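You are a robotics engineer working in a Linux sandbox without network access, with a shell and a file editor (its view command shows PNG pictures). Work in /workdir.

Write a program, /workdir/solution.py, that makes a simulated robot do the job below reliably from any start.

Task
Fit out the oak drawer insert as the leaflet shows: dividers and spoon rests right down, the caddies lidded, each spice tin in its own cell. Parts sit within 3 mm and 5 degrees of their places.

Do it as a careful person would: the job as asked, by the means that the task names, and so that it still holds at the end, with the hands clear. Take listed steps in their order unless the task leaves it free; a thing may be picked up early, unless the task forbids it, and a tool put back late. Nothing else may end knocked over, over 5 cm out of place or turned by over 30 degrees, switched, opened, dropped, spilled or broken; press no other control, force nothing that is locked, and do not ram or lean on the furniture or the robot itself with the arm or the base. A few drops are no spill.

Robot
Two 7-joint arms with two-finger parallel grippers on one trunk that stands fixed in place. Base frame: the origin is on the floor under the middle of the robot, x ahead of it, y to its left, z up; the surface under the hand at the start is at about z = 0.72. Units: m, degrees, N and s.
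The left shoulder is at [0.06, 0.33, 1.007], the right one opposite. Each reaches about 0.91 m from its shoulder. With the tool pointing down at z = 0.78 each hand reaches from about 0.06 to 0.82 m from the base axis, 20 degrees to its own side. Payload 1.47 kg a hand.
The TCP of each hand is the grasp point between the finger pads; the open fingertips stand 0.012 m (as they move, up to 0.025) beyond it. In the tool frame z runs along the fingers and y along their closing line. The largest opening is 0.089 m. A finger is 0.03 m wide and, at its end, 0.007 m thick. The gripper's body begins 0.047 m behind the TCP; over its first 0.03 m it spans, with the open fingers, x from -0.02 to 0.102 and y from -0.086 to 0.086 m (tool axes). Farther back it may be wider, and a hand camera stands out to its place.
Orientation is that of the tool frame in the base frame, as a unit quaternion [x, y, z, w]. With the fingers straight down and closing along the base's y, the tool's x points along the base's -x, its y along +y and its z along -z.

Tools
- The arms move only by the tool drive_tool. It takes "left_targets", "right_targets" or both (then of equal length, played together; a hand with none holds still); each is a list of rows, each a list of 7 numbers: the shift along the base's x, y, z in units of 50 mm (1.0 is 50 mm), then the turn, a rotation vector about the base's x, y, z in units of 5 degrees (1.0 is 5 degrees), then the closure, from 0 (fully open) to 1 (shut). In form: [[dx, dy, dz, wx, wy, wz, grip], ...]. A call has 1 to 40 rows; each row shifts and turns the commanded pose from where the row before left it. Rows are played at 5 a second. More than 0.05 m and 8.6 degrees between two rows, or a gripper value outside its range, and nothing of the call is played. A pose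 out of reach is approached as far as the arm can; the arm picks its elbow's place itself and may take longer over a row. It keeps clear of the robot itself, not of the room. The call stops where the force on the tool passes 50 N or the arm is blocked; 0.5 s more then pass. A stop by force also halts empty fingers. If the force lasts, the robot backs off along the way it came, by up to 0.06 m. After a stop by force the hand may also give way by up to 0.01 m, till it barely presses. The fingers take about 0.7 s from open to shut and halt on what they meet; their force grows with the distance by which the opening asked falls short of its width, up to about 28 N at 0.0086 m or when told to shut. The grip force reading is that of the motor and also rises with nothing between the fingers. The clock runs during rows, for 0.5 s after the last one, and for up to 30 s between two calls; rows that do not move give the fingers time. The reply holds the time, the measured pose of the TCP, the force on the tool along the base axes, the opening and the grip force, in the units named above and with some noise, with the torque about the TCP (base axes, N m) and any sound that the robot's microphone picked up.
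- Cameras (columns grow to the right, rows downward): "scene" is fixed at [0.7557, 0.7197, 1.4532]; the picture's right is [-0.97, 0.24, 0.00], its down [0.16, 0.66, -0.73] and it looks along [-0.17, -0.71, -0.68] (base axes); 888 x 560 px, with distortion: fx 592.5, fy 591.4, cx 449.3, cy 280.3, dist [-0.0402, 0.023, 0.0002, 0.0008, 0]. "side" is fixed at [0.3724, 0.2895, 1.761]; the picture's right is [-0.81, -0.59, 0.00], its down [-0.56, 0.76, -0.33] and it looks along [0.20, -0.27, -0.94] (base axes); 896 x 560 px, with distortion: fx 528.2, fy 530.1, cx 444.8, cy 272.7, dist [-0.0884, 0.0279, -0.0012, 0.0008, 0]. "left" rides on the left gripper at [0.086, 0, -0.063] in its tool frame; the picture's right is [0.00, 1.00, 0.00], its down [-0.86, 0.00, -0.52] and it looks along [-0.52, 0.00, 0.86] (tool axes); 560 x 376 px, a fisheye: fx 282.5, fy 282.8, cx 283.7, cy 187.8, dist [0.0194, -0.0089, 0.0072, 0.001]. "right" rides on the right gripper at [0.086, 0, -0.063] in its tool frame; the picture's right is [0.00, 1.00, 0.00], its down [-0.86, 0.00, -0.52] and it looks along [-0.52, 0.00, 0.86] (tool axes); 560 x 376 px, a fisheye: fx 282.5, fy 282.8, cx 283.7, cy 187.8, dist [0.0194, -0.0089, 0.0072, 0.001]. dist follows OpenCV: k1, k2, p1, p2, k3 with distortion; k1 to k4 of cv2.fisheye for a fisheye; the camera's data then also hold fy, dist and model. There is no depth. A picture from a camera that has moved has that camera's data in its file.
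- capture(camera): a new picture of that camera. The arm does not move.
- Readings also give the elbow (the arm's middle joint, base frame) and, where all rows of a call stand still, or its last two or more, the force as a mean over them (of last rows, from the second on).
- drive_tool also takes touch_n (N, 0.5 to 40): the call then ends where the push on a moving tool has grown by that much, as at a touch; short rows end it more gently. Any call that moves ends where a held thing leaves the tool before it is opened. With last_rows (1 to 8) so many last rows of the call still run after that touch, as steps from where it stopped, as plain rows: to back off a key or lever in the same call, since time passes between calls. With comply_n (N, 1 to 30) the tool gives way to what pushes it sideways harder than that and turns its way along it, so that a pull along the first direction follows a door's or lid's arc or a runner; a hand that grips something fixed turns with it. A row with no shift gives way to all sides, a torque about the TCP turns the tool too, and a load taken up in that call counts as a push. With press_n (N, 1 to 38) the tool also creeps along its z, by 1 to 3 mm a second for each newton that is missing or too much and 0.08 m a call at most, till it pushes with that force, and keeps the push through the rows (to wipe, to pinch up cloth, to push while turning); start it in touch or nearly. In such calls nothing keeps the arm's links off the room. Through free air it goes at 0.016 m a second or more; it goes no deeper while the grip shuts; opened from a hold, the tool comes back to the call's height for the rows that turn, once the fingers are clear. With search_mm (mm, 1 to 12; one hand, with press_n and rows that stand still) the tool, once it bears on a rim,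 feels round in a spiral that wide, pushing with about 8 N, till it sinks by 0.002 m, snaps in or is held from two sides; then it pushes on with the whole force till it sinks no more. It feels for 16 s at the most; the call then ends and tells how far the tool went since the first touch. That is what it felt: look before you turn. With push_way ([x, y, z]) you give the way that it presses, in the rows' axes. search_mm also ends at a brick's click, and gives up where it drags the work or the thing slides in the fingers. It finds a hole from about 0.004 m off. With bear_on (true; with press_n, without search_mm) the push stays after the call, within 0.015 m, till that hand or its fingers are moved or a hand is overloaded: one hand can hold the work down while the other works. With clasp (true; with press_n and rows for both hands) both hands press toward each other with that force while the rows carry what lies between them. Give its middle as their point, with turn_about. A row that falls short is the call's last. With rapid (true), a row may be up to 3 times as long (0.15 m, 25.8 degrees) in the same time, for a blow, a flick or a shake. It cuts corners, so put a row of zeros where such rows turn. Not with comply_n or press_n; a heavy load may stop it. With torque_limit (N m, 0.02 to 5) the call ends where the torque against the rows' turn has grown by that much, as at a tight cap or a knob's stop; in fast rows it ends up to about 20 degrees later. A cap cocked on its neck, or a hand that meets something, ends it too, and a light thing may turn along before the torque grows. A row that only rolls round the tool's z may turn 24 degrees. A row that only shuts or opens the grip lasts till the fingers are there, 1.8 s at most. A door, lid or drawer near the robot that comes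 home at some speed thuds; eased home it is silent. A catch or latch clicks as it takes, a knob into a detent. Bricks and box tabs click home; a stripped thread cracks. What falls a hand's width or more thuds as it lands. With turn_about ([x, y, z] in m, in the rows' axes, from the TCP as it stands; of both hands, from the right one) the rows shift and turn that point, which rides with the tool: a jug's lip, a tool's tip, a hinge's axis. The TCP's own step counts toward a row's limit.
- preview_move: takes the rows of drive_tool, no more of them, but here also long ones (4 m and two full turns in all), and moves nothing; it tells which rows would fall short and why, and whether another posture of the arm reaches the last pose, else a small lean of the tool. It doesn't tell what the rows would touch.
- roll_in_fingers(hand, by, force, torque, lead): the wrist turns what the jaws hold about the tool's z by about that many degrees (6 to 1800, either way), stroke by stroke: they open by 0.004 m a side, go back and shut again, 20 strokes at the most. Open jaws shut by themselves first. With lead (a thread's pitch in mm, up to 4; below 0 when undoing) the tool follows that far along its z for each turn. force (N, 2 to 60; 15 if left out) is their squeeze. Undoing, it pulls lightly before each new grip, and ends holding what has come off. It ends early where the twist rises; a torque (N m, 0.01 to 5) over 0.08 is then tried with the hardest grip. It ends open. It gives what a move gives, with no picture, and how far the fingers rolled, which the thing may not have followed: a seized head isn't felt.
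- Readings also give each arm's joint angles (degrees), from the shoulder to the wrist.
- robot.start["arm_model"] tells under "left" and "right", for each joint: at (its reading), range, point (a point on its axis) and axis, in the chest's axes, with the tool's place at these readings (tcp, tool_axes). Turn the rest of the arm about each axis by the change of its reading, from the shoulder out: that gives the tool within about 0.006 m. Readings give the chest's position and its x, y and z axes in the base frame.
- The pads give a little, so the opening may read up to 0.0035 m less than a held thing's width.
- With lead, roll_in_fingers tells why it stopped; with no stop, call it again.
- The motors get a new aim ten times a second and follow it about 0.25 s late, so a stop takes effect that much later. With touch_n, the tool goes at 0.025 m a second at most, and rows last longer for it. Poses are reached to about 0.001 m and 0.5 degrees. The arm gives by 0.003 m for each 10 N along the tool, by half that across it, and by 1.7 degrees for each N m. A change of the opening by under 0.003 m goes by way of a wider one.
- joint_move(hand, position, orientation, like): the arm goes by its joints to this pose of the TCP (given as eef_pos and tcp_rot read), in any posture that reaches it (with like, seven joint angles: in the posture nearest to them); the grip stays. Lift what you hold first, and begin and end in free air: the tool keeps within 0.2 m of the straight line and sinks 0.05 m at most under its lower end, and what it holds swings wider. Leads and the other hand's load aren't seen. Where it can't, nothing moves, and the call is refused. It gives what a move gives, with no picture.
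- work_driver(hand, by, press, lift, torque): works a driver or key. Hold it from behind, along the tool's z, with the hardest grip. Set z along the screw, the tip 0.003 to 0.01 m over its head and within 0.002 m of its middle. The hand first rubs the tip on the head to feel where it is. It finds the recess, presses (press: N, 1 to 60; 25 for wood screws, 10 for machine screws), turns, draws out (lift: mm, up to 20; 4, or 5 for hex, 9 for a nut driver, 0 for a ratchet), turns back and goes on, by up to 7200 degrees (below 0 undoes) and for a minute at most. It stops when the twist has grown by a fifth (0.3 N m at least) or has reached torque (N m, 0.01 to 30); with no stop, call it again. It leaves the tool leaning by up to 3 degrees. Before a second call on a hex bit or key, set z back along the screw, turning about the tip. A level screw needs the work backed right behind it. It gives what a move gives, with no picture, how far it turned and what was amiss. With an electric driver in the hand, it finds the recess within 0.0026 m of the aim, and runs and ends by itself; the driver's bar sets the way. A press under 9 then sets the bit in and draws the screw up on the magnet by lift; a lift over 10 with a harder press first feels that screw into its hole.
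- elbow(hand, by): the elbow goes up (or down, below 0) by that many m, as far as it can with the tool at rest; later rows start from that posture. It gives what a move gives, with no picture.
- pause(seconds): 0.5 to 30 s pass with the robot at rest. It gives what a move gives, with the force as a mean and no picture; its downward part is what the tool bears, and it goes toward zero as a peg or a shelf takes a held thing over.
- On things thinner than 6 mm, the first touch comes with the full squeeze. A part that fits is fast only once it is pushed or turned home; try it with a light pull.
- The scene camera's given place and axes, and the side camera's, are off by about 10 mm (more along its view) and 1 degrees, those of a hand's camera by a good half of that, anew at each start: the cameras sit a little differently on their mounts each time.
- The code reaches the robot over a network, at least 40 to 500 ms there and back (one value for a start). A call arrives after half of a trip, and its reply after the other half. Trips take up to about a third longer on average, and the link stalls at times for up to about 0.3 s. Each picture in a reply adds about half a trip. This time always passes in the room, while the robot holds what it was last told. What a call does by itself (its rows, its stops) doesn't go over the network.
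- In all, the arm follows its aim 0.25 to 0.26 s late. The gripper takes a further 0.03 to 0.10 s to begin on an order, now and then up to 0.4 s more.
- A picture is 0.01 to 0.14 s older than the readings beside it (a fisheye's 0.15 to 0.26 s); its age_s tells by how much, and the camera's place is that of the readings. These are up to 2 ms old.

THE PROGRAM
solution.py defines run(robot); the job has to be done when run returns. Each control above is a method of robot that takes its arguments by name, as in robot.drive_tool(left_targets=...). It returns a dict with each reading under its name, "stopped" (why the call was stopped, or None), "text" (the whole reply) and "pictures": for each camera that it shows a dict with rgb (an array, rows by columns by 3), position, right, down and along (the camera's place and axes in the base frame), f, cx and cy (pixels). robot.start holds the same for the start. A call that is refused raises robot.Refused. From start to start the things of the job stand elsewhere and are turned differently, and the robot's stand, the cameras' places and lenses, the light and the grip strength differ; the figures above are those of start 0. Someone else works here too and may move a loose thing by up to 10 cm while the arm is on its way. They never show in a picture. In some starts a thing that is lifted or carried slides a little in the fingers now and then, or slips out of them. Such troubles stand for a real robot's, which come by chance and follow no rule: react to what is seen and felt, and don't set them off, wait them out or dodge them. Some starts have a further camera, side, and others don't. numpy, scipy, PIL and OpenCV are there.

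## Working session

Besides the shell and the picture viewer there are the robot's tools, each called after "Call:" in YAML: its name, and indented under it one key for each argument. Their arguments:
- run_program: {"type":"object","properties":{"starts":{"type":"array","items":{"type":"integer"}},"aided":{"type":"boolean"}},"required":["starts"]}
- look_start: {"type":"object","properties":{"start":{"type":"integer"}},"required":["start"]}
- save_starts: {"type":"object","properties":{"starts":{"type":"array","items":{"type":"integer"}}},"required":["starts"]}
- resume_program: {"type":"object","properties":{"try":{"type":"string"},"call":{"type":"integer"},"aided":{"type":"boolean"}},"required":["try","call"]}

Start 0 reads:
t: 0.0
left_eef_pos: [0.449, 0.1129, 1.0329]
left_tcp_rot: [-0.001, 1.0, 0.0, 0.0]
left_wrist_force: [-0.4, -0.3, 0.0]
left_moment: [-0.01, 0.04, 0.02]
left_opening: 0.0889
left_finger_force: 0.1
left_joint angles: [32.0, -6.5, -2.6, 113.2, -0.3, 73.3, -150.5]
left_elbow: [0.0777, 0.324, 1.3032]
right_eef_pos: [0.4316, -0.2366, 1.0105]
right_tcp_rot: [0.0, 1.0, 0.0, 0.0]
right_wrist_force: [-0.3, 0.5, -0.3]
right_moment: [-0.01, 0.0, 0.01]
right_opening: 0.0888
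right_finger_force: 0.1
right_joint angles: [68.5, -27.6, -45.8, 127.3, -20.2, 73.7, -147.9]
right_elbow: [0.0548, -0.4399, 1.2811]
chest position: [0.0, 0.0, 1.007]
chest axes: [[1.0, 0.0004, 0.0], [-0.0004, 1.0, 0.0], [0.0, 0.0, 1.0]]
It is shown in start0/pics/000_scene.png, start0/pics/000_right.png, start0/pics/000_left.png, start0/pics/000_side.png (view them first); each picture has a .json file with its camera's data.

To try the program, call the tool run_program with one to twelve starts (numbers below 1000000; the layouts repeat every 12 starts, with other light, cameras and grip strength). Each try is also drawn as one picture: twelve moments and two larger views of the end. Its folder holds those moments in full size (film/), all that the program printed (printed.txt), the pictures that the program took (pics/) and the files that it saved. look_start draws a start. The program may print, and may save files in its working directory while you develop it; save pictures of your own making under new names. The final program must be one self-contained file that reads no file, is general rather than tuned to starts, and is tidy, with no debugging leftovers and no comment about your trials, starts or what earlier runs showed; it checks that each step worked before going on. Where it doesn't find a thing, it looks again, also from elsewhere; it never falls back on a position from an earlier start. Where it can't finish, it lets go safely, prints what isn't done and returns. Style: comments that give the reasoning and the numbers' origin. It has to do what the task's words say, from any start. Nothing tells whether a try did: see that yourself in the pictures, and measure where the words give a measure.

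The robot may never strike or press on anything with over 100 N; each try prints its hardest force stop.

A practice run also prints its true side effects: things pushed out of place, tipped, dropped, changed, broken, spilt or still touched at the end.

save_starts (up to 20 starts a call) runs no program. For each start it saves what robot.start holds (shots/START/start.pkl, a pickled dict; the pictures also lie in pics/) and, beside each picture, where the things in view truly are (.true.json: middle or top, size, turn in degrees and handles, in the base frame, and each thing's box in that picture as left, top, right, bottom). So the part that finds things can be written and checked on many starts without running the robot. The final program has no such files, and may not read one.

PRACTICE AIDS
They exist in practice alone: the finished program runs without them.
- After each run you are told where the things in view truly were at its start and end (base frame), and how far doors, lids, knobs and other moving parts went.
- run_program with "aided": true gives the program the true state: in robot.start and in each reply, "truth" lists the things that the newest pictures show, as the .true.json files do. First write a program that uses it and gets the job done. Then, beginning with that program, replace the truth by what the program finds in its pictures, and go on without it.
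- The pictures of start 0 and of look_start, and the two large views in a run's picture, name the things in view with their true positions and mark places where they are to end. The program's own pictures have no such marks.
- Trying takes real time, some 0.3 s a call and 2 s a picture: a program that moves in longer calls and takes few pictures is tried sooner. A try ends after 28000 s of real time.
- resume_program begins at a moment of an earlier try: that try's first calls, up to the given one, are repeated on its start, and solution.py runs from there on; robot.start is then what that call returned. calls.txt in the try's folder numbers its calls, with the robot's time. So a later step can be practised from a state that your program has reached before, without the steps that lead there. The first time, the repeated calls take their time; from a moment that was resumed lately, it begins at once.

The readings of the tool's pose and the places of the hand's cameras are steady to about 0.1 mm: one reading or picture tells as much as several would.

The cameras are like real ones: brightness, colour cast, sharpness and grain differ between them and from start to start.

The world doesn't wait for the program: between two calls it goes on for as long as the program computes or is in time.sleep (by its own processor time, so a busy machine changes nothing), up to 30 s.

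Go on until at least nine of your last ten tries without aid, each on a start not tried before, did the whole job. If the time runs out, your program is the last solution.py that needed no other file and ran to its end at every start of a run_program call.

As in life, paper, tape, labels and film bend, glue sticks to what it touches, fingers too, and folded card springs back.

```bash
cd /workdir; ls -laR . | head -50; cat start0/pics/*.json; nproc; free -g; python3 -V; pip list 2>/dev/null | head -80
```

```text
.:
total 16
drwxr-xr-x  4 agent agent 4096 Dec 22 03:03 .
drwxr-xr-x 22 root  root  4096 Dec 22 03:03 ..
drwxr-xr-x  2 agent agent 4096 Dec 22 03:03 pics
drwxr-xr-x  3 agent agent 4096 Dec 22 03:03 start0

./pics:
total 8
drwxr-xr-x 2 agent agent 4096 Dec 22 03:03 .
drwxr-xr-x 4 agent agent 4096 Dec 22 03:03 ..

./start0:
total 12
drwxr-xr-x 3 agent agent 4096 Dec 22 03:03 .
drwxr-xr-x 4 agent agent 4096 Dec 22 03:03 ..
drwxr-xr-x 2 agent agent 4096 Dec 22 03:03 pics

./start0/pics:
total 1908
drwxr-xr-x 2 agent agent   4096 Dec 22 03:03 .
drwxr-xr-x 3 agent agent   4096 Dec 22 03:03 ..
-rw-r--r-- 1 agent agent    267 Jan  1  1970 000_left.json
-rw-r--r-- 1 agent agent 295127 Jan  1  1970 000_left.png
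-rw-r--r-- 1 agent agent    269 Jan  1  1970 000_right.json
-rw-r--r-- 1 agent agent 297927 Jan  1  1970 000_right.png
-rw-r--r-- 1 agent agent    275 Jan  1  1970 000_scene.json
-rw-r--r-- 1 agent agent 636578 Jan  1  1970 000_scene.png
-rw-r--r-- 1 agent agent    276 Jan  1  1970 000_side.json
-rw-r--r-- 1 agent agent 690237 Jan  1  1970 000_side.png
{"position": [0.3626, 0.1129, 1.0965], "right": [-0.0002, 1.0, 0.0011], "down": [0.856, -0.0004, 0.5169], "along": [0.5169, 0.0011, -0.856], "f": 282.5, "cx": 283.7, "cy": 187.8, "fy": 282.8, "dist": [0.0194, -0.0089, 0.0072, 0.001], "model": "fisheye", "age_s": 0.2}{"position": [0.3455, -0.236, 1.0739], "right": [-0.0001, 1.0, 0.0006], "down": [0.856, -0.0003, 0.5171], "along": [0.5171, 0.0005, -0.856], "f": 282.5, "cx": 283.7, "cy": 187.8, "fy": 282.8, "dist": [0.0194, -0.0089, 0.0072, 0.001], "model": "fisheye", "age_s": 0.234}{"position": [0.7557, 0.7197, 1.4532], "right": [-0.9716, 0.2368, 0.0], "down": [0.1608, 0.6596, -0.7342], "along": [-0.1739, -0.7133, -0.6789], "f": 592.5, "cx": 449.3, "cy": 280.3, "fy": 591.4, "dist": [-0.0402, 0.023, 0.0002, 0.0008, 0], "model": "radial", "age_s": 0.057}{"position": [0.3724, 0.2895, 1.761], "right": [-0.806, -0.5919, 0.0], "down": [-0.5583, 0.7602, -0.3322], "along": [0.1967, -0.2678, -0.9432], "f": 528.2, "cx": 444.8, "cy": 272.7, "fy": 530.1, "dist": [-0.0884, 0.0279, -0.0012, 0.0008, 0], "model": "radial", "age_s": 0.063}2
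               total        used        free      shared  buff/cache   available
Mem:               3           0           3           0           0           3
Swap:              0           0           0
Python 3.13.15
```

View /workdir/start0/pics/000_scene.png

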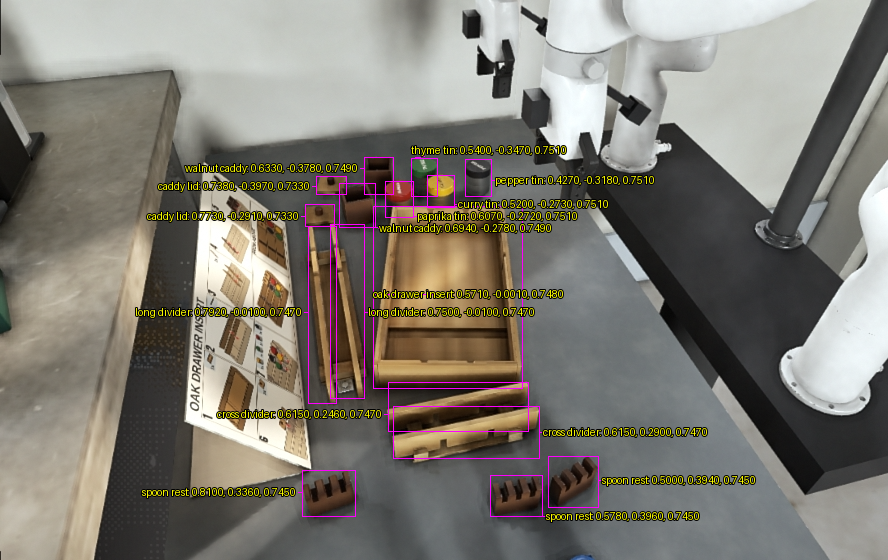

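View /workdir/start0/pics/000_side.png

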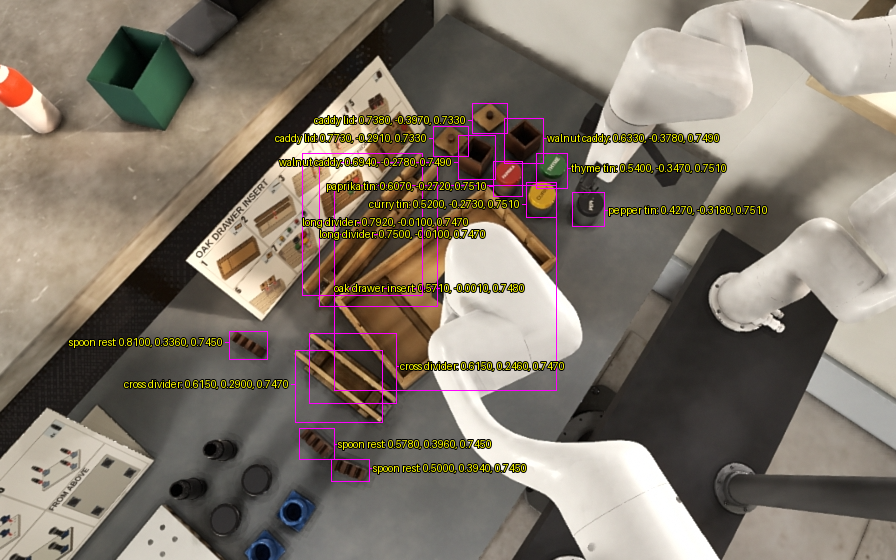

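View /workdir/start0/pics/000_left.png

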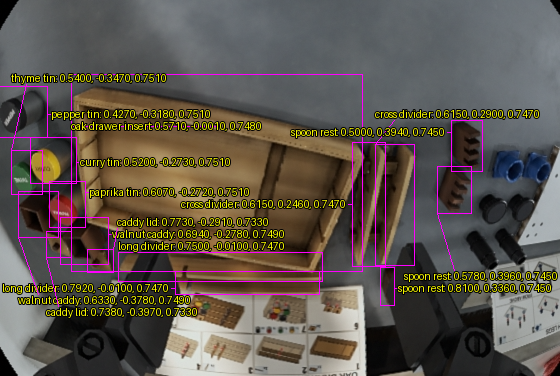

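View /workdir/start0/pics/000_right.png

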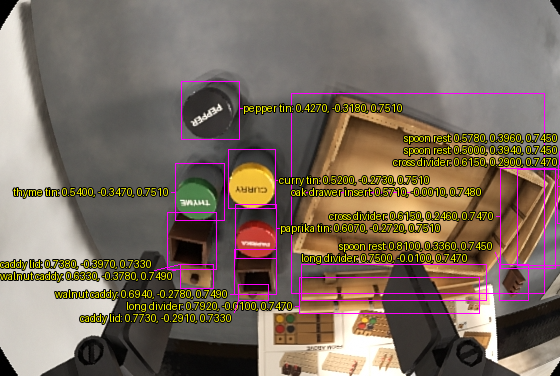

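Call:
save_starts:
  starts: [0,1,2,3,4,5,6,7,8,9,10,11]

```text
shots/0: start.pkl, pics/000_scene.true.json, pics/000_right.true.json, pics/000_left.true.json, pics/000_side.true.json
shots/1: start.pkl, pics/000_scene.true.json, pics/000_right.true.json, pics/000_left.true.json, pics/000_side.true.json
shots/2: start.pkl, pics/000_scene.true.json, pics/000_right.true.json, pics/000_left.true.json, pics/000_side.true.json
shots/3: start.pkl, pics/000_scene.true.json, pics/000_right.true.json, pics/000_left.true.json, pics/000_side.true.json
shots/4: start.pkl, pics/000_scene.true.json, pics/000_right.true.json, pics/000_left.true.json, pics/000_side.true.json
shots/5: start.pkl, pics/000_scene.true.json, pics/000_right.true.json, pics/000_left.true.json, pics/000_side.true.json
shots/6: start.pkl, pics/000_scene.true.json, pics/000_right.true.json, pics/000_left.true.json, pics/000_side.true.json
shots/7: start.pkl, pics/000_scene.true.json, pics/000_right.true.json, pics/000_left.true.json, pics/000_side.true.json
shots/8: start.pkl, pics/000_scene.true.json, pics/000_right.true.json, pics/000_left.true.json, pics/000_side.true.json
shots/9: start.pkl, pics/000_scene.true.json, pics/000_right.true.json, pics/000_left.true.json, pics/000_side.true.json
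shots/10: start.pkl, pics/000_scene.true.json, pics/000_right.true.json, pics/000_left.true.json, pics/000_side.true.json
shots/11: start.pkl, pics/000_scene.true.json, pics/000_right.true.json, pics/000_left.true.json, pics/000_side.true.json
```

```bash
cd /workdir; python3 -c "
import numpy, scipy, cv2, PIL; print(numpy.__version__, scipy.__version__, cv2.__version__, PIL.__version__)"; python3 -c "import matplotlib; print(matplotlib.__version__)"; which gcc g++ cc; ls shots shots/0 shots/0/pics
```

```text
2.3.5 1.16.1 4.12.0 12.3.0
shots:
0
1
10
11
2
3
4
5
6
7
8
9

shots/0:
pics
start.pkl

shots/0/pics:
000_left.json
000_left.png
000_left.true.json
000_right.json
000_right.png
000_right.true.json
000_scene.json
000_scene.png
000_scene.true.json
000_side.json
000_side.png
000_side.true.jsonTraceback (most recent call last):
  File "<string>", line 1, in <module>
    import matplotlib; print(matplotlib.__version__)
    ^^^^^^^^^^^^^^^^^
ModuleNotFoundError: No module named 'matplotlib'
which: no gcc in (/usr/local/sbin:/usr/local/bin:/usr/sbin:/usr/bin:/sbin:/bin)
which: no g++ in (/usr/local/sbin:/usr/local/bin:/usr/sbin:/usr/bin:/sbin:/bin)
which: no cc in (/usr/local/sbin:/usr/local/bin:/usr/sbin:/usr/bin:/sbin:/bin)
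```

```bash
cd /workdir; cat shots/0/pics/000_scene.true.json; echo; python3 -c "
import pickle
d=pickle.load(open('shots/0/start.pkl','rb'))
for k,v in d.items():
    if k=='pictures':
        for c,p in v.items(): print(c,{a:(b if a!='rgb' else b.shape) for a,b in p.items()})
    else: print(k,':',v)
"
```

```text
{"time_s": 0.0, "things": [{"name": "oak drawer insert", "centre": [0.571, -0.001, 0.748], "size": [0.398, 0.219, 0.056], "yaw": -104.0, "tilt": 0, "foot_top_z": [0.72, 0.776], "box": [373, 206, 522, 388]}, {"name": "long divider", "centre": [0.75, -0.01, 0.747], "size": [0.384, 0.008, 0.044], "yaw": -90.0, "tilt": 0, "foot_top_z": [0.725, 0.769], "box": [330, 224, 364, 398]}, {"name": "cross divider", "centre": [0.615, 0.29, 0.747], "size": [0.205, 0.008, 0.044], "yaw": 0.0, "tilt": 0, "foot_top_z": [0.725, 0.769], "box": [393, 406, 539, 458]}, {"name": "long divider", "centre": [0.792, -0.01, 0.747], "size": [0.384, 0.008, 0.044], "yaw": -90.0, "tilt": 0, "foot_top_z": [0.725, 0.769], "box": [308, 226, 336, 403]}, {"name": "cross divider", "centre": [0.615, 0.246, 0.747], "size": [0.205, 0.008, 0.044], "yaw": 0.0, "tilt": 0, "foot_top_z": [0.725, 0.769], "box": [388, 382, 528, 431]}, {"name": "spoon rest", "centre": [0.5, 0.394, 0.745], "size": [0.059, 0.02, 0.05], "yaw": 17.0, "tilt": 0, "foot_top_z": [0.72, 0.77], "box": [548, 456, 598, 507]}, {"name": "spoon rest", "centre": [0.578, 0.396, 0.745], "size": [0.059, 0.02, 0.05], "yaw": -3.0, "tilt": 0, "foot_top_z": [0.72, 0.77], "box": [490, 475, 542, 516]}, {"name": "spoon rest", "centre": [0.81, 0.336, 0.745], "size": [0.059, 0.02, 0.05], "yaw": 7.0, "tilt": 0, "foot_top_z": [0.72, 0.77], "box": [302, 470, 355, 516]}, {"name": "pepper tin", "centre": [0.427, -0.318, 0.751], "size": [0.056, 0.056, 0.062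], "yaw": -61.0, "tilt": 0, "foot_top_z": [0.72, 0.782], "box": [465, 159, 491, 196]}, {"name": "paprika tin", "centre": [0.607, -0.272, 0.751], "size": [0.056, 0.056, 0.062], "yaw": -94.0, "tilt": 0, "foot_top_z": [0.72, 0.782], "box": [385, 181, 413, 217]}, {"name": "thyme tin", "centre": [0.54, -0.347, 0.751], "size": [0.056, 0.056, 0.062], "yaw": -89.0, "tilt": 0, "foot_top_z": [0.72, 0.782], "box": [411, 158, 437, 196]}, {"name": "curry tin", "centre": [0.52, -0.273, 0.751], "size": [0.056, 0.056, 0.062], "yaw": -92.0, "tilt": 0, "foot_top_z": [0.72, 0.782], "box": [427, 175, 454, 207]}, {"name": "walnut caddy", "centre": [0.694, -0.278, 0.749], "size": [0.058, 0.058, 0.058], "yaw": -85.0, "tilt": 0, "foot_top_z": [0.72, 0.778], "box": [339, 183, 375, 227]}, {"name": "caddy lid", "centre": [0.773, -0.291, 0.733], "size": [0.058, 0.058, 0.027], "yaw": -92.0, "tilt": 0, "foot_top_z": [0.72, 0.747], "box": [305, 204, 334, 226]}, {"name": "walnut caddy", "centre": [0.633, -0.378, 0.749], "size": [0.058, 0.058, 0.058], "yaw": -102.0, "tilt": 0, "foot_top_z": [0.72, 0.778], "box": [364, 157, 393, 194]}, {"name": "caddy lid", "centre": [0.738, -0.397, 0.733], "size": [0.058, 0.058, 0.027], "yaw": -102.0, "tilt": 0, "foot_top_z": [0.72, 0.747], "box": [316, 176, 346, 194]}]}
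stopped : None
text : t: 0.0
left_eef_pos: [0.449, 0.1129, 1.0329]
left_tcp_rot: [-0.001, 1.0, 0.0, 0.0]
left_wrist_force: [-0.4, -0.3, 0.0]
left_moment: [-0.01, 0.04, 0.02]
left_opening: 0.0889
left_finger_force: 0.1
left_joint angles: [32.0, -6.5, -2.6, 113.2, -0.3, 73.3, -150.5]
left_elbow: [0.0777, 0.324, 1.3032]
right_eef_pos: [0.4316, -0.2366, 1.0105]
right_tcp_rot: [0.0, 1.0, 0.0, 0.0]
right_wrist_force: [-0.3, 0.5, -0.3]
right_moment: [-0.01, 0.0, 0.01]
right_opening: 0.0888
right_finger_force: 0.1
right_joint angles: [68.5, -27.6, -45.8, 127.3, -20.2, 73.7, -147.9]
right_elbow: [0.0548, -0.4399, 1.2811]
chest position: [0.0, 0.0, 1.007]
chest axes: [[1.0, 0.0004, 0.0], [-0.0004, 1.0, 0.0], [0.0, 0.0, 1.0]]
t : 0.0
left_eef_pos : [0.449, 0.1129, 1.0329]
left_tcp_rot : [-0.001, 1.0, 0.0, 0.0]
left_wrist_force : [-0.4, -0.3, 0.0]
left_moment : [-0.01, 0.04, 0.02]
left_opening : 0.0889
left_finger_force : 0.1
left_joint angles : [32.0, -6.5, -2.6, 113.2, -0.3, 73.3, -150.5]
left_elbow : [0.0777, 0.324, 1.3032]
right_eef_pos : [0.4316, -0.2366, 1.0105]
right_tcp_rot : [0.0, 1.0, 0.0, 0.0]
right_wrist_force : [-0.3, 0.5, -0.3]
right_moment : [-0.01, 0.0, 0.01]
right_opening : 0.0888
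right_finger_force : 0.1
right_joint angles : [68.5, -27.6, -45.8, 127.3, -20.2, 73.7, -147.9]
right_elbow : [0.0548, -0.4399, 1.2811]
chest position : [0.0, 0.0, 1.007]
chest axes : [[1.0, 0.0004, 0.0], [-0.0004, 1.0, 0.0], [0.0, 0.0, 1.0]]
scene {'position': array([0.7557, 0.7197, 1.4532]), 'right': array([-0.9716,  0.2368,  0.    ]), 'down': array([ 0.1608,  0.6596, -0.7342]), 'along': array([-0.1739, -0.7133, -0.6789]), 'f': 592.5, 'cx': 449.3, 'cy': 280.3, 'fy': 591.4, 'dist': array([-0.0402,  0.023 ,  0.0002,  0.0008,  0.    ]), 'model': 'radial', 'age_s': 0.057, 'rgb': (560, 888, 3)}
right {'position': array([ 0.3455, -0.236 ,  1.0739]), 'right': array([-1.e-04,  1.e+00,  6.e-04]), 'down': array([ 8.560e-01, -3.000e-04,  5.171e-01]), 'along': array([ 5.171e-01,  5.000e-04, -8.560e-01]), 'f': 282.5, 'cx': 283.7, 'cy': 187.8, 'fy': 282.8, 'dist': array([ 0.0194, -0.0089,  0.0072,  0.001 ]), 'model': 'fisheye', 'age_s': 0.234, 'rgb': (376, 560, 3)}
left {'position': array([0.3626, 0.1129, 1.0965]), 'right': array([-2.0e-04,  1.0e+00,  1.1e-03]), 'down': array([ 8.560e-01, -4.000e-04,  5.169e-01]), 'along': array([ 0.5169,  0.0011, -0.856 ]), 'f': 282.5, 'cx': 283.7, 'cy': 187.8, 'fy': 282.8, 'dist': array([ 0.0194, -0.0089,  0.0072,  0.001 ]), 'model': 'fisheye', 'age_s': 0.2, 'rgb': (376, 560, 3)}
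side {'position': array([0.3724, 0.2895, 1.761 ]), 'right': array([-0.806 , -0.5919,  0.    ]), 'down': array([-0.5583,  0.7602, -0.3322]), 'along': array([ 0.1967, -0.2678, -0.9432]), 'f': 528.2, 'cx': 444.8, 'cy': 272.7, 'fy': 530.1, 'dist': array([-0.0884,  0.0279, -0.0012,  0.0008,  0.    ]), 'model': 'radial', 'age_s': 0.063, 'rgb': (560, 896, 3)}
arm_model : {'left': {'at': [31.97, -6.48, -2.63, 113.2, -0.31, 73.28, -150.53], 'range': [[-175.0, 175.0], [-116.0, 118.0], [-175.0, 175.0], [-3.0, 181.0], [-175.0, 175.0], [-95.0, 178.0], [-175.0, 175.0]], 'point': [[0.06, 0.33, 0.0], [0.06, 0.33, 0.0], [0.0319, 0.3475, 0.2911], [0.0774, 0.322, 0.297], [0.3827, 0.1501, 0.2727], [0.3827, 0.1501, 0.2727], [0.4489, 0.1128, 0.1757]], 'axis': [[0.0, 0.0, -1.0], [0.5294, 0.8484, 0.0], [0.0958, -0.0598, -0.9936], [0.4902, 0.8716, -0.0052], [-0.834, 0.4708, 0.2878], [0.4916, 0.8708, 0.0], [0.0, 0.0, 1.0]], 'slides': [False, False, False, False, False, False, False], 'tcp': [0.4489, 0.1128, 0.0259], 'tool_axes': [[-1.0, -0.0005, 0.0001], [-0.0005, 1.0, 0.0], [0.0, 0.0, -1.0]]}, 'right': {'at': [68.52, -27.63, -45.76, 127.33, -20.25, 73.73, -147.9], 'range': [[-175.0, 175.0], [-116.0, 118.0], [-175.0, 175.0], [-3.0, 181.0], [-175.0, 175.0], [-95.0, 178.0], [-175.0, 175.0]], 'point': [[0.06, -0.33, 0.0], [0.06, -0.33, 0.0], [0.0103, -0.4564, 0.2596], [0.0571, -0.44, 0.2766], [0.3671, -0.2771, 0.2505], [0.3671, -0.2771, 0.2505], [0.4315, -0.2367, 0.1535]], 'axis': [[0.0, 0.0, 1.0], [-0.9306, 0.3661, 0.0], [-0.1698, -0.4315, 0.886], [-0.4168, 0.8461, 0.3322], [0.813, 0.5104, -0.28], [-0.5317, 0.8469, 0.0], [0.0001, 0.0, -1.0]], 'slides': [False, False, False, False, False, False, False], 'tcp': [0.4315, -0.2367, 0.0037], 'tool_axes': [[-1.0, -0.0004, -0.0001], [-0.0004, 1.0, 0.0], [0.0001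, 0.0, -1.0]]}}
```

View /workdir/shots/0/pics/000_scene.png

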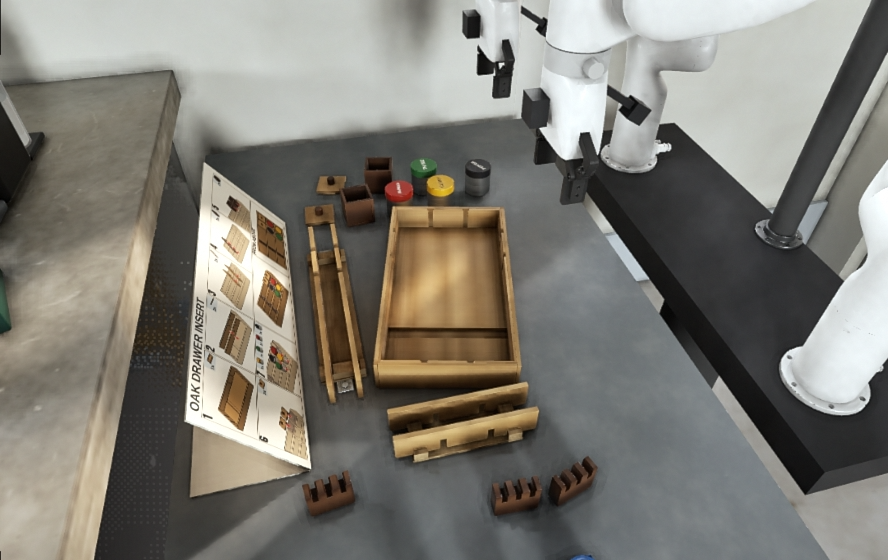

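```bash
cd /workdir; mkdir -p dev view; cat > dev/mont.py <<'E'
import cv2, numpy as np, sys
def mont(files, cols, scale=1.0, labels=None):
    ims=[]
    for i,f in enumerate(files):
        im=cv2.imread(f) if isinstance(f,str) else f
        if im is None: im=np.zeros((100,100,3),np.uint8)
        im=cv2.resize(im,None,fx=scale,fy=scale,interpolation=cv2.INTER_AREA if scale<1 else cv2.INTER_CUBIC)
        if labels: cv2.putText(im,str(labels[i]),(5,22),0,0.7,(0,255,255),2)
        ims.append(im)
    h=max(i.shape[0] for i in ims); w=max(i.shape[1] for i in ims)
    rows=(len(ims)+cols-1)//cols
    out=np.zeros((rows*h,cols*w,3),np.uint8)
    for k,im in enumerate(ims):
        out[k//cols*h:k//cols*h+im.shape[0],k%cols*w:k%cols*w+im.shape[1]]=im
    return out
E
python3 -c "
import sys; sys.path.insert(0,'dev')
from mont import *
cv2.imwrite('view/a.png',mont([f'shots/{i}/pics/000_scene.png' for i in range(6)],2,1.0,list(range(6))))
cv2.imwrite('view/b.png',mont([f'shots/{i}/pics/000_scene.png' for i in range(6,12)],2,1.0,list(range(6,12))))
import json
for i in range(12):
    T={}
    for c in ['scene','side','left','right']:
        for t in json.load(open(f'shots/{i}/pics/000_{c}.true.json'))['things']:
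            T[(t['name'],tuple(t['centre']))]=t
    print('--',i)
    for k in sorted(T): t=T[k]; print('  ',t['name'],t['centre'],t['size'],t['yaw'],t['tilt'],t['foot_top_z'][0])
"
```

```text
-- 0
   caddy lid [0.738, -0.397, 0.733] [0.058, 0.058, 0.027] -102.0 0 0.72
   caddy lid [0.773, -0.291, 0.733] [0.058, 0.058, 0.027] -92.0 0 0.72
   cross divider [0.615, 0.246, 0.747] [0.205, 0.008, 0.044] 0.0 0 0.725
   cross divider [0.615, 0.29, 0.747] [0.205, 0.008, 0.044] 0.0 0 0.725
   curry tin [0.52, -0.273, 0.751] [0.056, 0.056, 0.062] -92.0 0 0.72
   long divider [0.75, -0.01, 0.747] [0.384, 0.008, 0.044] -90.0 0 0.725
   long divider [0.792, -0.01, 0.747] [0.384, 0.008, 0.044] -90.0 0 0.725
   oak drawer insert [0.571, -0.001, 0.748] [0.398, 0.219, 0.056] -104.0 0 0.72
   paprika tin [0.607, -0.272, 0.751] [0.056, 0.056, 0.062] -94.0 0 0.72
   pepper tin [0.427, -0.318, 0.751] [0.056, 0.056, 0.062] -61.0 0 0.72
   spoon rest [0.5, 0.394, 0.745] [0.059, 0.02, 0.05] 17.0 0 0.72
   spoon rest [0.578, 0.396, 0.745] [0.059, 0.02, 0.05] -3.0 0 0.72
   spoon rest [0.81, 0.336, 0.745] [0.059, 0.02, 0.05] 7.0 0 0.72
   thyme tin [0.54, -0.347, 0.751] [0.056, 0.056, 0.062] -89.0 0 0.72
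   walnut caddy [0.633, -0.378, 0.749] [0.058, 0.058, 0.058] -102.0 0 0.72
   walnut caddy [0.694, -0.278, 0.749] [0.058, 0.058, 0.058] -85.0 0 0.72
-- 1
   caddy lid [0.728, -0.439, 0.733] [0.058, 0.058, 0.027] -101.0 0 0.72
   caddy lid [0.794, -0.286, 0.733] [0.058, 0.058, 0.027] -93.0 0 0.72
   cross divider [0.615, 0.246, 0.747] [0.205, 0.008, 0.044] 0.0 0 0.725
   cross divider [0.615, 0.29, 0.747] [0.205, 0.008, 0.044] 0.0 0 0.725
   curry tin [0.518, -0.293, 0.751] [0.056, 0.056, 0.062] -95.0 0 0.72
   long divider [0.75, -0.01, 0.747] [0.384, 0.008, 0.044] -90.0 0 0.725
   long divider [0.792, -0.01, 0.747] [0.384, 0.008, 0.044] -90.0 0 0.725
   oak drawer insert [0.565, 0.016, 0.748] [0.398, 0.219, 0.056] -97.0 0 0.72
   paprika tin [0.609, -0.254, 0.751] [0.056, 0.056, 0.062] -102.0 0 0.72
   pepper tin [0.432, -0.271, 0.751] [0.056, 0.056, 0.062] -56.0 0 0.72
   spoon rest [0.501, 0.335, 0.745] [0.059, 0.02, 0.05] -16.0 0 0.72
   spoon rest [0.54, 0.407, 0.745] [0.059, 0.02, 0.05] 39.0 0 0.72
   spoon rest [0.677, 0.386, 0.745] [0.059, 0.02, 0.05] 36.0 0 0.72
   thyme tin [0.469, -0.382, 0.751] [0.056, 0.056, 0.062] -92.0 0 0.72
   walnut caddy [0.688, -0.25, 0.749] [0.058, 0.058, 0.058] -88.0 0 0.72
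   walnut caddy [0.697, -0.35, 0.749] [0.058, 0.058, 0.058] -101.0 0 0.72
-- 2
   caddy lid [0.686, -0.457, 0.733] [0.058, 0.058, 0.027] -122.0 0 0.72
   caddy lid [0.781, -0.264, 0.733] [0.058, 0.058, 0.027] -95.0 0 0.72
   cross divider [0.615, 0.246, 0.747] [0.205, 0.008, 0.044] 0.0 0 0.725
   cross divider [0.615, 0.29, 0.747] [0.205, 0.008, 0.044] 0.0 0 0.725
   curry tin [0.534, -0.269, 0.751] [0.056, 0.056, 0.062] -97.0 0 0.72
   long divider [0.75, -0.01, 0.747] [0.384, 0.008, 0.044] -90.0 0 0.725
   long divider [0.792, -0.01, 0.747] [0.384, 0.008, 0.044] -90.0 0 0.725
   oak drawer insert [0.551, 0.01, 0.748] [0.398, 0.219, 0.056] -100.0 0 0.72
   paprika tin [0.613, -0.262, 0.751] [0.056, 0.056, 0.062] -96.0 0 0.72
   pepper tin [0.418, -0.333, 0.751] [0.056, 0.056, 0.062] -53.0 0 0.72
   spoon rest [0.457, 0.275, 0.745] [0.059, 0.02, 0.05] -10.0 0 0.72
   spoon rest [0.527, 0.333, 0.745] [0.059, 0.02, 0.05] 19.0 0 0.72
   spoon rest [0.609, 0.372, 0.745] [0.059, 0.02, 0.05] -23.0 0 0.72
   thyme tin [0.579, -0.389, 0.751] [0.056, 0.056, 0.062] -116.0 0 0.72
   walnut caddy [0.674, -0.359, 0.749] [0.058, 0.058, 0.058] -106.0 0 0.72
   walnut caddy [0.689, -0.278, 0.749] [0.058, 0.058, 0.058] -91.0 0 0.72
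-- 3
   caddy lid [0.743, -0.401, 0.733] [0.058, 0.058, 0.027] -74.0 0 0.72
   caddy lid [0.776, -0.257, 0.733] [0.058, 0.058, 0.027] -103.0 0 0.72
   cross divider [0.615, 0.246, 0.747] [0.205, 0.008, 0.044] 0.0 0 0.725
   cross divider [0.615, 0.29, 0.747] [0.205, 0.008, 0.044] 0.0 0 0.725
   curry tin [0.523, -0.275, 0.751] [0.056, 0.056, 0.062] -90.0 0 0.72
   long divider [0.75, -0.01, 0.747] [0.384, 0.008, 0.044] -90.0 0 0.725
   long divider [0.792, -0.01, 0.747] [0.384, 0.008, 0.044] -90.0 0 0.725
   oak drawer insert [0.577, -0.003, 0.748] [0.398, 0.219, 0.056] -85.0 0 0.72
   paprika tin [0.608, -0.29, 0.751] [0.056, 0.056, 0.062] -107.0 0 0.72
   pepper tin [0.429, -0.313, 0.751] [0.056, 0.056, 0.062] -128.0 0 0.72
   spoon rest [0.506, 0.365, 0.745] [0.059, 0.02, 0.05] -27.0 0 0.72
   spoon rest [0.605, 0.367, 0.745] [0.059, 0.02, 0.05] -24.0 0 0.72
   spoon rest [0.768, 0.377, 0.745] [0.059, 0.02, 0.05] -11.0 0 0.72
   thyme tin [0.547, -0.387, 0.751] [0.056, 0.056, 0.062] -54.0 0 0.72
   walnut caddy [0.648, -0.377, 0.749] [0.058, 0.058, 0.058] -74.0 0 0.72
   walnut caddy [0.693, -0.291, 0.749] [0.058, 0.058, 0.058] -91.0 0 0.72
-- 4
   caddy lid [0.773, -0.258, 0.733] [0.058, 0.058, 0.027] -94.0 0 0.72
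   caddy lid [0.777, -0.36, 0.733] [0.058, 0.058, 0.027] -121.0 0 0.72
   cross divider [0.615, 0.246, 0.747] [0.205, 0.008, 0.044] 0.0 0 0.725
   cross divider [0.615, 0.29, 0.747] [0.205, 0.008, 0.044] 0.0 0 0.725
   curry tin [0.51, -0.294, 0.751] [0.056, 0.056, 0.062] -83.0 0 0.72
   long divider [0.75, -0.01, 0.747] [0.384, 0.008, 0.044] -90.0 0 0.725
   long divider [0.792, -0.01, 0.747] [0.384, 0.008, 0.044] -90.0 0 0.725
   oak drawer insert [0.555, -0.005, 0.748] [0.398, 0.219, 0.056] -104.0 0 0.72
   paprika tin [0.594, -0.292, 0.751] [0.056, 0.056, 0.062] -94.0 0 0.72
   pepper tin [0.403, -0.326, 0.751] [0.056, 0.056, 0.062] -91.0 0 0.72
   spoon rest [0.5, 0.367, 0.745] [0.059, 0.02, 0.05] -26.0 0 0.72
   spoon rest [0.598, 0.361, 0.745] [0.059, 0.02, 0.05] 18.0 0 0.72
   spoon rest [0.72, 0.334, 0.745] [0.059, 0.02, 0.05] -29.0 0 0.72
   thyme tin [0.508, -0.387, 0.751] [0.056, 0.056, 0.062] -83.0 0 0.72
   walnut caddy [0.63, -0.4, 0.749] [0.058, 0.058, 0.058] -86.0 0 0.72
   walnut caddy [0.674, -0.293, 0.749] [0.058, 0.058, 0.058] -93.0 0 0.72
-- 5
   caddy lid [0.761, -0.393, 0.733] [0.058, 0.058, 0.027] -81.0 0 0.72
   caddy lid [0.776, -0.269, 0.733] [0.058, 0.058, 0.027] -85.0 0 0.72
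   cross divider [0.615, 0.246, 0.747] [0.205, 0.008, 0.044] 0.0 0 0.725
   cross divider [0.615, 0.29, 0.747] [0.205, 0.008, 0.044] 0.0 0 0.725
   curry tin [0.476, -0.269, 0.751] [0.056, 0.056, 0.062] -93.0 0 0.72
   long divider [0.75, -0.01, 0.747] [0.384, 0.008, 0.044] -90.0 0 0.725
   long divider [0.792, -0.01, 0.747] [0.384, 0.008, 0.044] -90.0 0 0.725
   oak drawer insert [0.548, 0.003, 0.748] [0.398, 0.219, 0.056] -97.0 0 0.72
   paprika tin [0.603, -0.264, 0.751] [0.056, 0.056, 0.062] -81.0 0 0.72
   pepper tin [0.387, -0.356, 0.751] [0.056, 0.056, 0.062] -83.0 0 0.72
   spoon rest [0.506, 0.391, 0.745] [0.059, 0.02, 0.05] -11.0 0 0.72
   spoon rest [0.634, 0.396, 0.745] [0.059, 0.02, 0.05] -12.0 0 0.72
   spoon rest [0.771, 0.315, 0.745] [0.059, 0.02, 0.05] 21.0 0 0.72
   thyme tin [0.542, -0.399, 0.751] [0.056, 0.056, 0.062] -61.0 0 0.72
   walnut caddy [0.668, -0.412, 0.749] [0.058, 0.058, 0.058] -61.0 0 0.72
   walnut caddy [0.692, -0.283, 0.749] [0.058, 0.058, 0.058] -109.0 0 0.72
-- 6
   caddy lid [0.777, -0.39, 0.733] [0.058, 0.058, 0.027] -92.0 0 0.72
   caddy lid [0.79, -0.261, 0.733] [0.058, 0.058, 0.027] -82.0 0 0.72
   cross divider [0.615, 0.246, 0.747] [0.205, 0.008, 0.044] 0.0 0 0.725
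   cross divider [0.615, 0.29, 0.747] [0.205, 0.008, 0.044] 0.0 0 0.725
   curry tin [0.521, -0.279, 0.751] [0.056, 0.056, 0.062] -85.0 0 0.72
   long divider [0.75, -0.01, 0.747] [0.384, 0.008, 0.044] -90.0 0 0.725
   long divider [0.792, -0.01, 0.747] [0.384, 0.008, 0.044] -90.0 0 0.725
   oak drawer insert [0.591, 0.012, 0.748] [0.398, 0.219, 0.056] -83.0 0 0.72
   paprika tin [0.596, -0.277, 0.751] [0.056, 0.056, 0.062] -90.0 0 0.72
   pepper tin [0.432, -0.251, 0.751] [0.056, 0.056, 0.062] -83.0 0 0.72
   spoon rest [0.483, 0.336, 0.745] [0.059, 0.02, 0.05] -31.0 0 0.72
   spoon rest [0.56, 0.33, 0.745] [0.059, 0.02, 0.05] 3.0 0 0.72
   spoon rest [0.693, 0.416, 0.745] [0.059, 0.02, 0.05] 14.0 0 0.72
   thyme tin [0.593, -0.376, 0.751] [0.056, 0.056, 0.062] -123.0 0 0.72
   walnut caddy [0.688, -0.357, 0.749] [0.058, 0.058, 0.058] -92.0 0 0.72
   walnut caddy [0.696, -0.263, 0.749] [0.058, 0.058, 0.058] -93.0 0 0.72
-- 7
   caddy lid [0.758, -0.412, 0.733] [0.058, 0.058, 0.027] -82.0 0 0.72
   caddy lid [0.777, -0.256, 0.733] [0.058, 0.058, 0.027] -96.0 0 0.72
   cross divider [0.615, 0.246, 0.747] [0.205, 0.008, 0.044] 0.0 0 0.725
   cross divider [0.615, 0.29, 0.747] [0.205, 0.008, 0.044] 0.0 0 0.725
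   curry tin [0.478, -0.26, 0.751] [0.056, 0.056, 0.062] -100.0 0 0.72
   long divider [0.75, -0.01, 0.747] [0.384, 0.008, 0.044] -90.0 0 0.725
   long divider [0.792, -0.01, 0.747] [0.384, 0.008, 0.044] -90.0 0 0.725
   oak drawer insert [0.581, 0.005, 0.748] [0.398, 0.219, 0.056] -98.0 0 0.72
   paprika tin [0.619, -0.284, 0.751] [0.056, 0.056, 0.062] -89.0 0 0.72
   pepper tin [0.426, -0.352, 0.751] [0.056, 0.056, 0.062] -67.0 0 0.72
   spoon rest [0.434, 0.364, 0.745] [0.059, 0.02, 0.05] -28.0 0 0.72
   spoon rest [0.558, 0.356, 0.745] [0.059, 0.02, 0.05] 37.0 0 0.72
   spoon rest [0.806, 0.361, 0.745] [0.059, 0.02, 0.05] 1.0 0 0.72
   thyme tin [0.509, -0.395, 0.751] [0.056, 0.056, 0.062] -98.0 0 0.72
   walnut caddy [0.674, -0.416, 0.749] [0.058, 0.058, 0.058] -92.0 0 0.72
   walnut caddy [0.696, -0.282, 0.749] [0.058, 0.058, 0.058] -95.0 0 0.72
-- 8
   caddy lid [0.762, -0.414, 0.733] [0.058, 0.058, 0.027] -91.0 0 0.72
   caddy lid [0.783, -0.275, 0.733] [0.058, 0.058, 0.027] -83.0 0 0.72
   cross divider [0.615, 0.246, 0.747] [0.205, 0.008, 0.044] 0.0 0 0.725
   cross divider [0.615, 0.29, 0.747] [0.205, 0.008, 0.044] 0.0 0 0.725
   curry tin [0.513, -0.285, 0.751] [0.056, 0.056, 0.062] -87.0 0 0.72
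   long divider [0.75, -0.01, 0.747] [0.384, 0.008, 0.044] -90.0 0 0.725
   long divider [0.792, -0.01, 0.747] [0.384, 0.008, 0.044] -90.0 0 0.725
   oak drawer insert [0.6, -0.01, 0.748] [0.398, 0.219, 0.056] -95.0 0 0.72
   paprika tin [0.606, -0.265, 0.751] [0.056, 0.056, 0.062] -84.0 0 0.72
   pepper tin [0.424, -0.337, 0.751] [0.056, 0.056, 0.062] -71.0 0 0.72
   spoon rest [0.546, 0.353, 0.745] [0.059, 0.02, 0.05] 28.0 0 0.72
   spoon rest [0.625, 0.426, 0.745] [0.059, 0.02, 0.05] -32.0 0 0.72
   spoon rest [0.628, 0.368, 0.745] [0.059, 0.02, 0.05] -1.0 0 0.72
   thyme tin [0.516, -0.371, 0.751] [0.056, 0.056, 0.062] -64.0 0 0.72
   walnut caddy [0.61, -0.405, 0.749] [0.058, 0.058, 0.058] -62.0 0 0.72
   walnut caddy [0.685, -0.265, 0.749] [0.058, 0.058, 0.058] -87.0 0 0.72
-- 9
   caddy lid [0.781, -0.37, 0.733] [0.058, 0.058, 0.027] -87.0 0 0.72
   caddy lid [0.791, -0.286, 0.733] [0.058, 0.058, 0.027] -95.0 0 0.72
   cross divider [0.615, 0.246, 0.747] [0.205, 0.008, 0.044] 0.0 0 0.725
   cross divider [0.615, 0.29, 0.747] [0.205, 0.008, 0.044] 0.0 0 0.725
   curry tin [0.425, -0.282, 0.751] [0.056, 0.056, 0.062] -111.0 0 0.72
   long divider [0.75, -0.01, 0.747] [0.384, 0.008, 0.044] -90.0 0 0.725
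   long divider [0.792, -0.01, 0.747] [0.384, 0.008, 0.044] -90.0 0 0.725
   oak drawer insert [0.549, -0.022, 0.748] [0.398, 0.219, 0.056] -94.0 0 0.72
   paprika tin [0.596, -0.281, 0.751] [0.056, 0.056, 0.062] -99.0 0 0.72
   pepper tin [0.508, -0.41, 0.751] [0.056, 0.056, 0.062] -79.0 0 0.72
   spoon rest [0.424, 0.354, 0.745] [0.059, 0.02, 0.05] 37.0 0 0.72
   spoon rest [0.573, 0.392, 0.745] [0.059, 0.02, 0.05] 9.0 0 0.72
   spoon rest [0.726, 0.394, 0.745] [0.059, 0.02, 0.05] -18.0 0 0.72
   thyme tin [0.606, -0.406, 0.751] [0.056, 0.056, 0.062] -89.0 0 0.72
   walnut caddy [0.687, -0.397, 0.749] [0.058, 0.058, 0.058] -79.0 0 0.72
   walnut caddy [0.705, -0.288, 0.749] [0.058, 0.058, 0.058] -82.0 0 0.72
-- 10
   caddy lid [0.781, -0.393, 0.733] [0.058, 0.058, 0.027] -105.0 0 0.72
   caddy lid [0.781, -0.287, 0.733] [0.058, 0.058, 0.027] -88.0 0 0.72
   cross divider [0.615, 0.246, 0.747] [0.205, 0.008, 0.044] 0.0 0 0.725
   cross divider [0.615, 0.29, 0.747] [0.205, 0.008, 0.044] 0.0 0 0.725
   curry tin [0.446, -0.271, 0.751] [0.056, 0.056, 0.062] -88.0 0 0.72
   long divider [0.75, -0.01, 0.747] [0.384, 0.008, 0.044] -90.0 0 0.725
   long divider [0.792, -0.01, 0.747] [0.384, 0.008, 0.044] -90.0 0 0.725
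   oak drawer insert [0.546, -0.017, 0.748] [0.398, 0.219, 0.056] -94.0 0 0.72
   paprika tin [0.616, -0.284, 0.751] [0.056, 0.056, 0.062] -88.0 0 0.72
   pepper tin [0.492, -0.374, 0.751] [0.056, 0.056, 0.062] -93.0 0 0.72
   spoon rest [0.451, 0.379, 0.745] [0.059, 0.02, 0.05] -38.0 0 0.72
   spoon rest [0.575, 0.404, 0.745] [0.059, 0.02, 0.05] -2.0 0 0.72
   spoon rest [0.791, 0.232, 0.745] [0.059, 0.02, 0.05] 36.0 0 0.72
   thyme tin [0.602, -0.379, 0.751] [0.056, 0.056, 0.062] -120.0 0 0.72
   walnut caddy [0.695, -0.373, 0.749] [0.058, 0.058, 0.058] -90.0 0 0.72
   walnut caddy [0.702, -0.292, 0.749] [0.058, 0.058, 0.058] -94.0 0 0.72
-- 11
   caddy lid [0.75, -0.399, 0.733] [0.058, 0.058, 0.027] -91.0 0 0.72
   caddy lid [0.787, -0.28, 0.733] [0.058, 0.058, 0.027] -87.0 0 0.72
   cross divider [0.615, 0.246, 0.747] [0.205, 0.008, 0.044] 0.0 0 0.725
   cross divider [0.615, 0.29, 0.747] [0.205, 0.008, 0.044] 0.0 0 0.725
   curry tin [0.5, -0.28, 0.751] [0.056, 0.056, 0.062] -77.0 0 0.72
   long divider [0.75, -0.01, 0.747] [0.384, 0.008, 0.044] -90.0 0 0.725
   long divider [0.792, -0.01, 0.747] [0.384, 0.008, 0.044] -90.0 0 0.725
   oak drawer insert [0.571, -0.001, 0.748] [0.398, 0.219, 0.056] -81.0 0 0.72
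   paprika tin [0.611, -0.292, 0.751] [0.056, 0.056, 0.062] -102.0 0 0.72
   pepper tin [0.402, -0.307, 0.751] [0.056, 0.056, 0.062] -93.0 0 0.72
   spoon rest [0.454, 0.272, 0.745] [0.059, 0.02, 0.05] 33.0 0 0.72
   spoon rest [0.625, 0.372, 0.745] [0.059, 0.02, 0.05] 17.0 0 0.72
   spoon rest [0.757, 0.39, 0.745] [0.059, 0.02, 0.05] -22.0 0 0.72
   thyme tin [0.524, -0.373, 0.751] [0.056, 0.056, 0.062] -117.0 0 0.72
   walnut caddy [0.635, -0.401, 0.749] [0.058, 0.058, 0.058] -88.0 0 0.72
   walnut caddy [0.696, -0.294, 0.749] [0.058, 0.058, 0.058] -90.0 0 0.72
```

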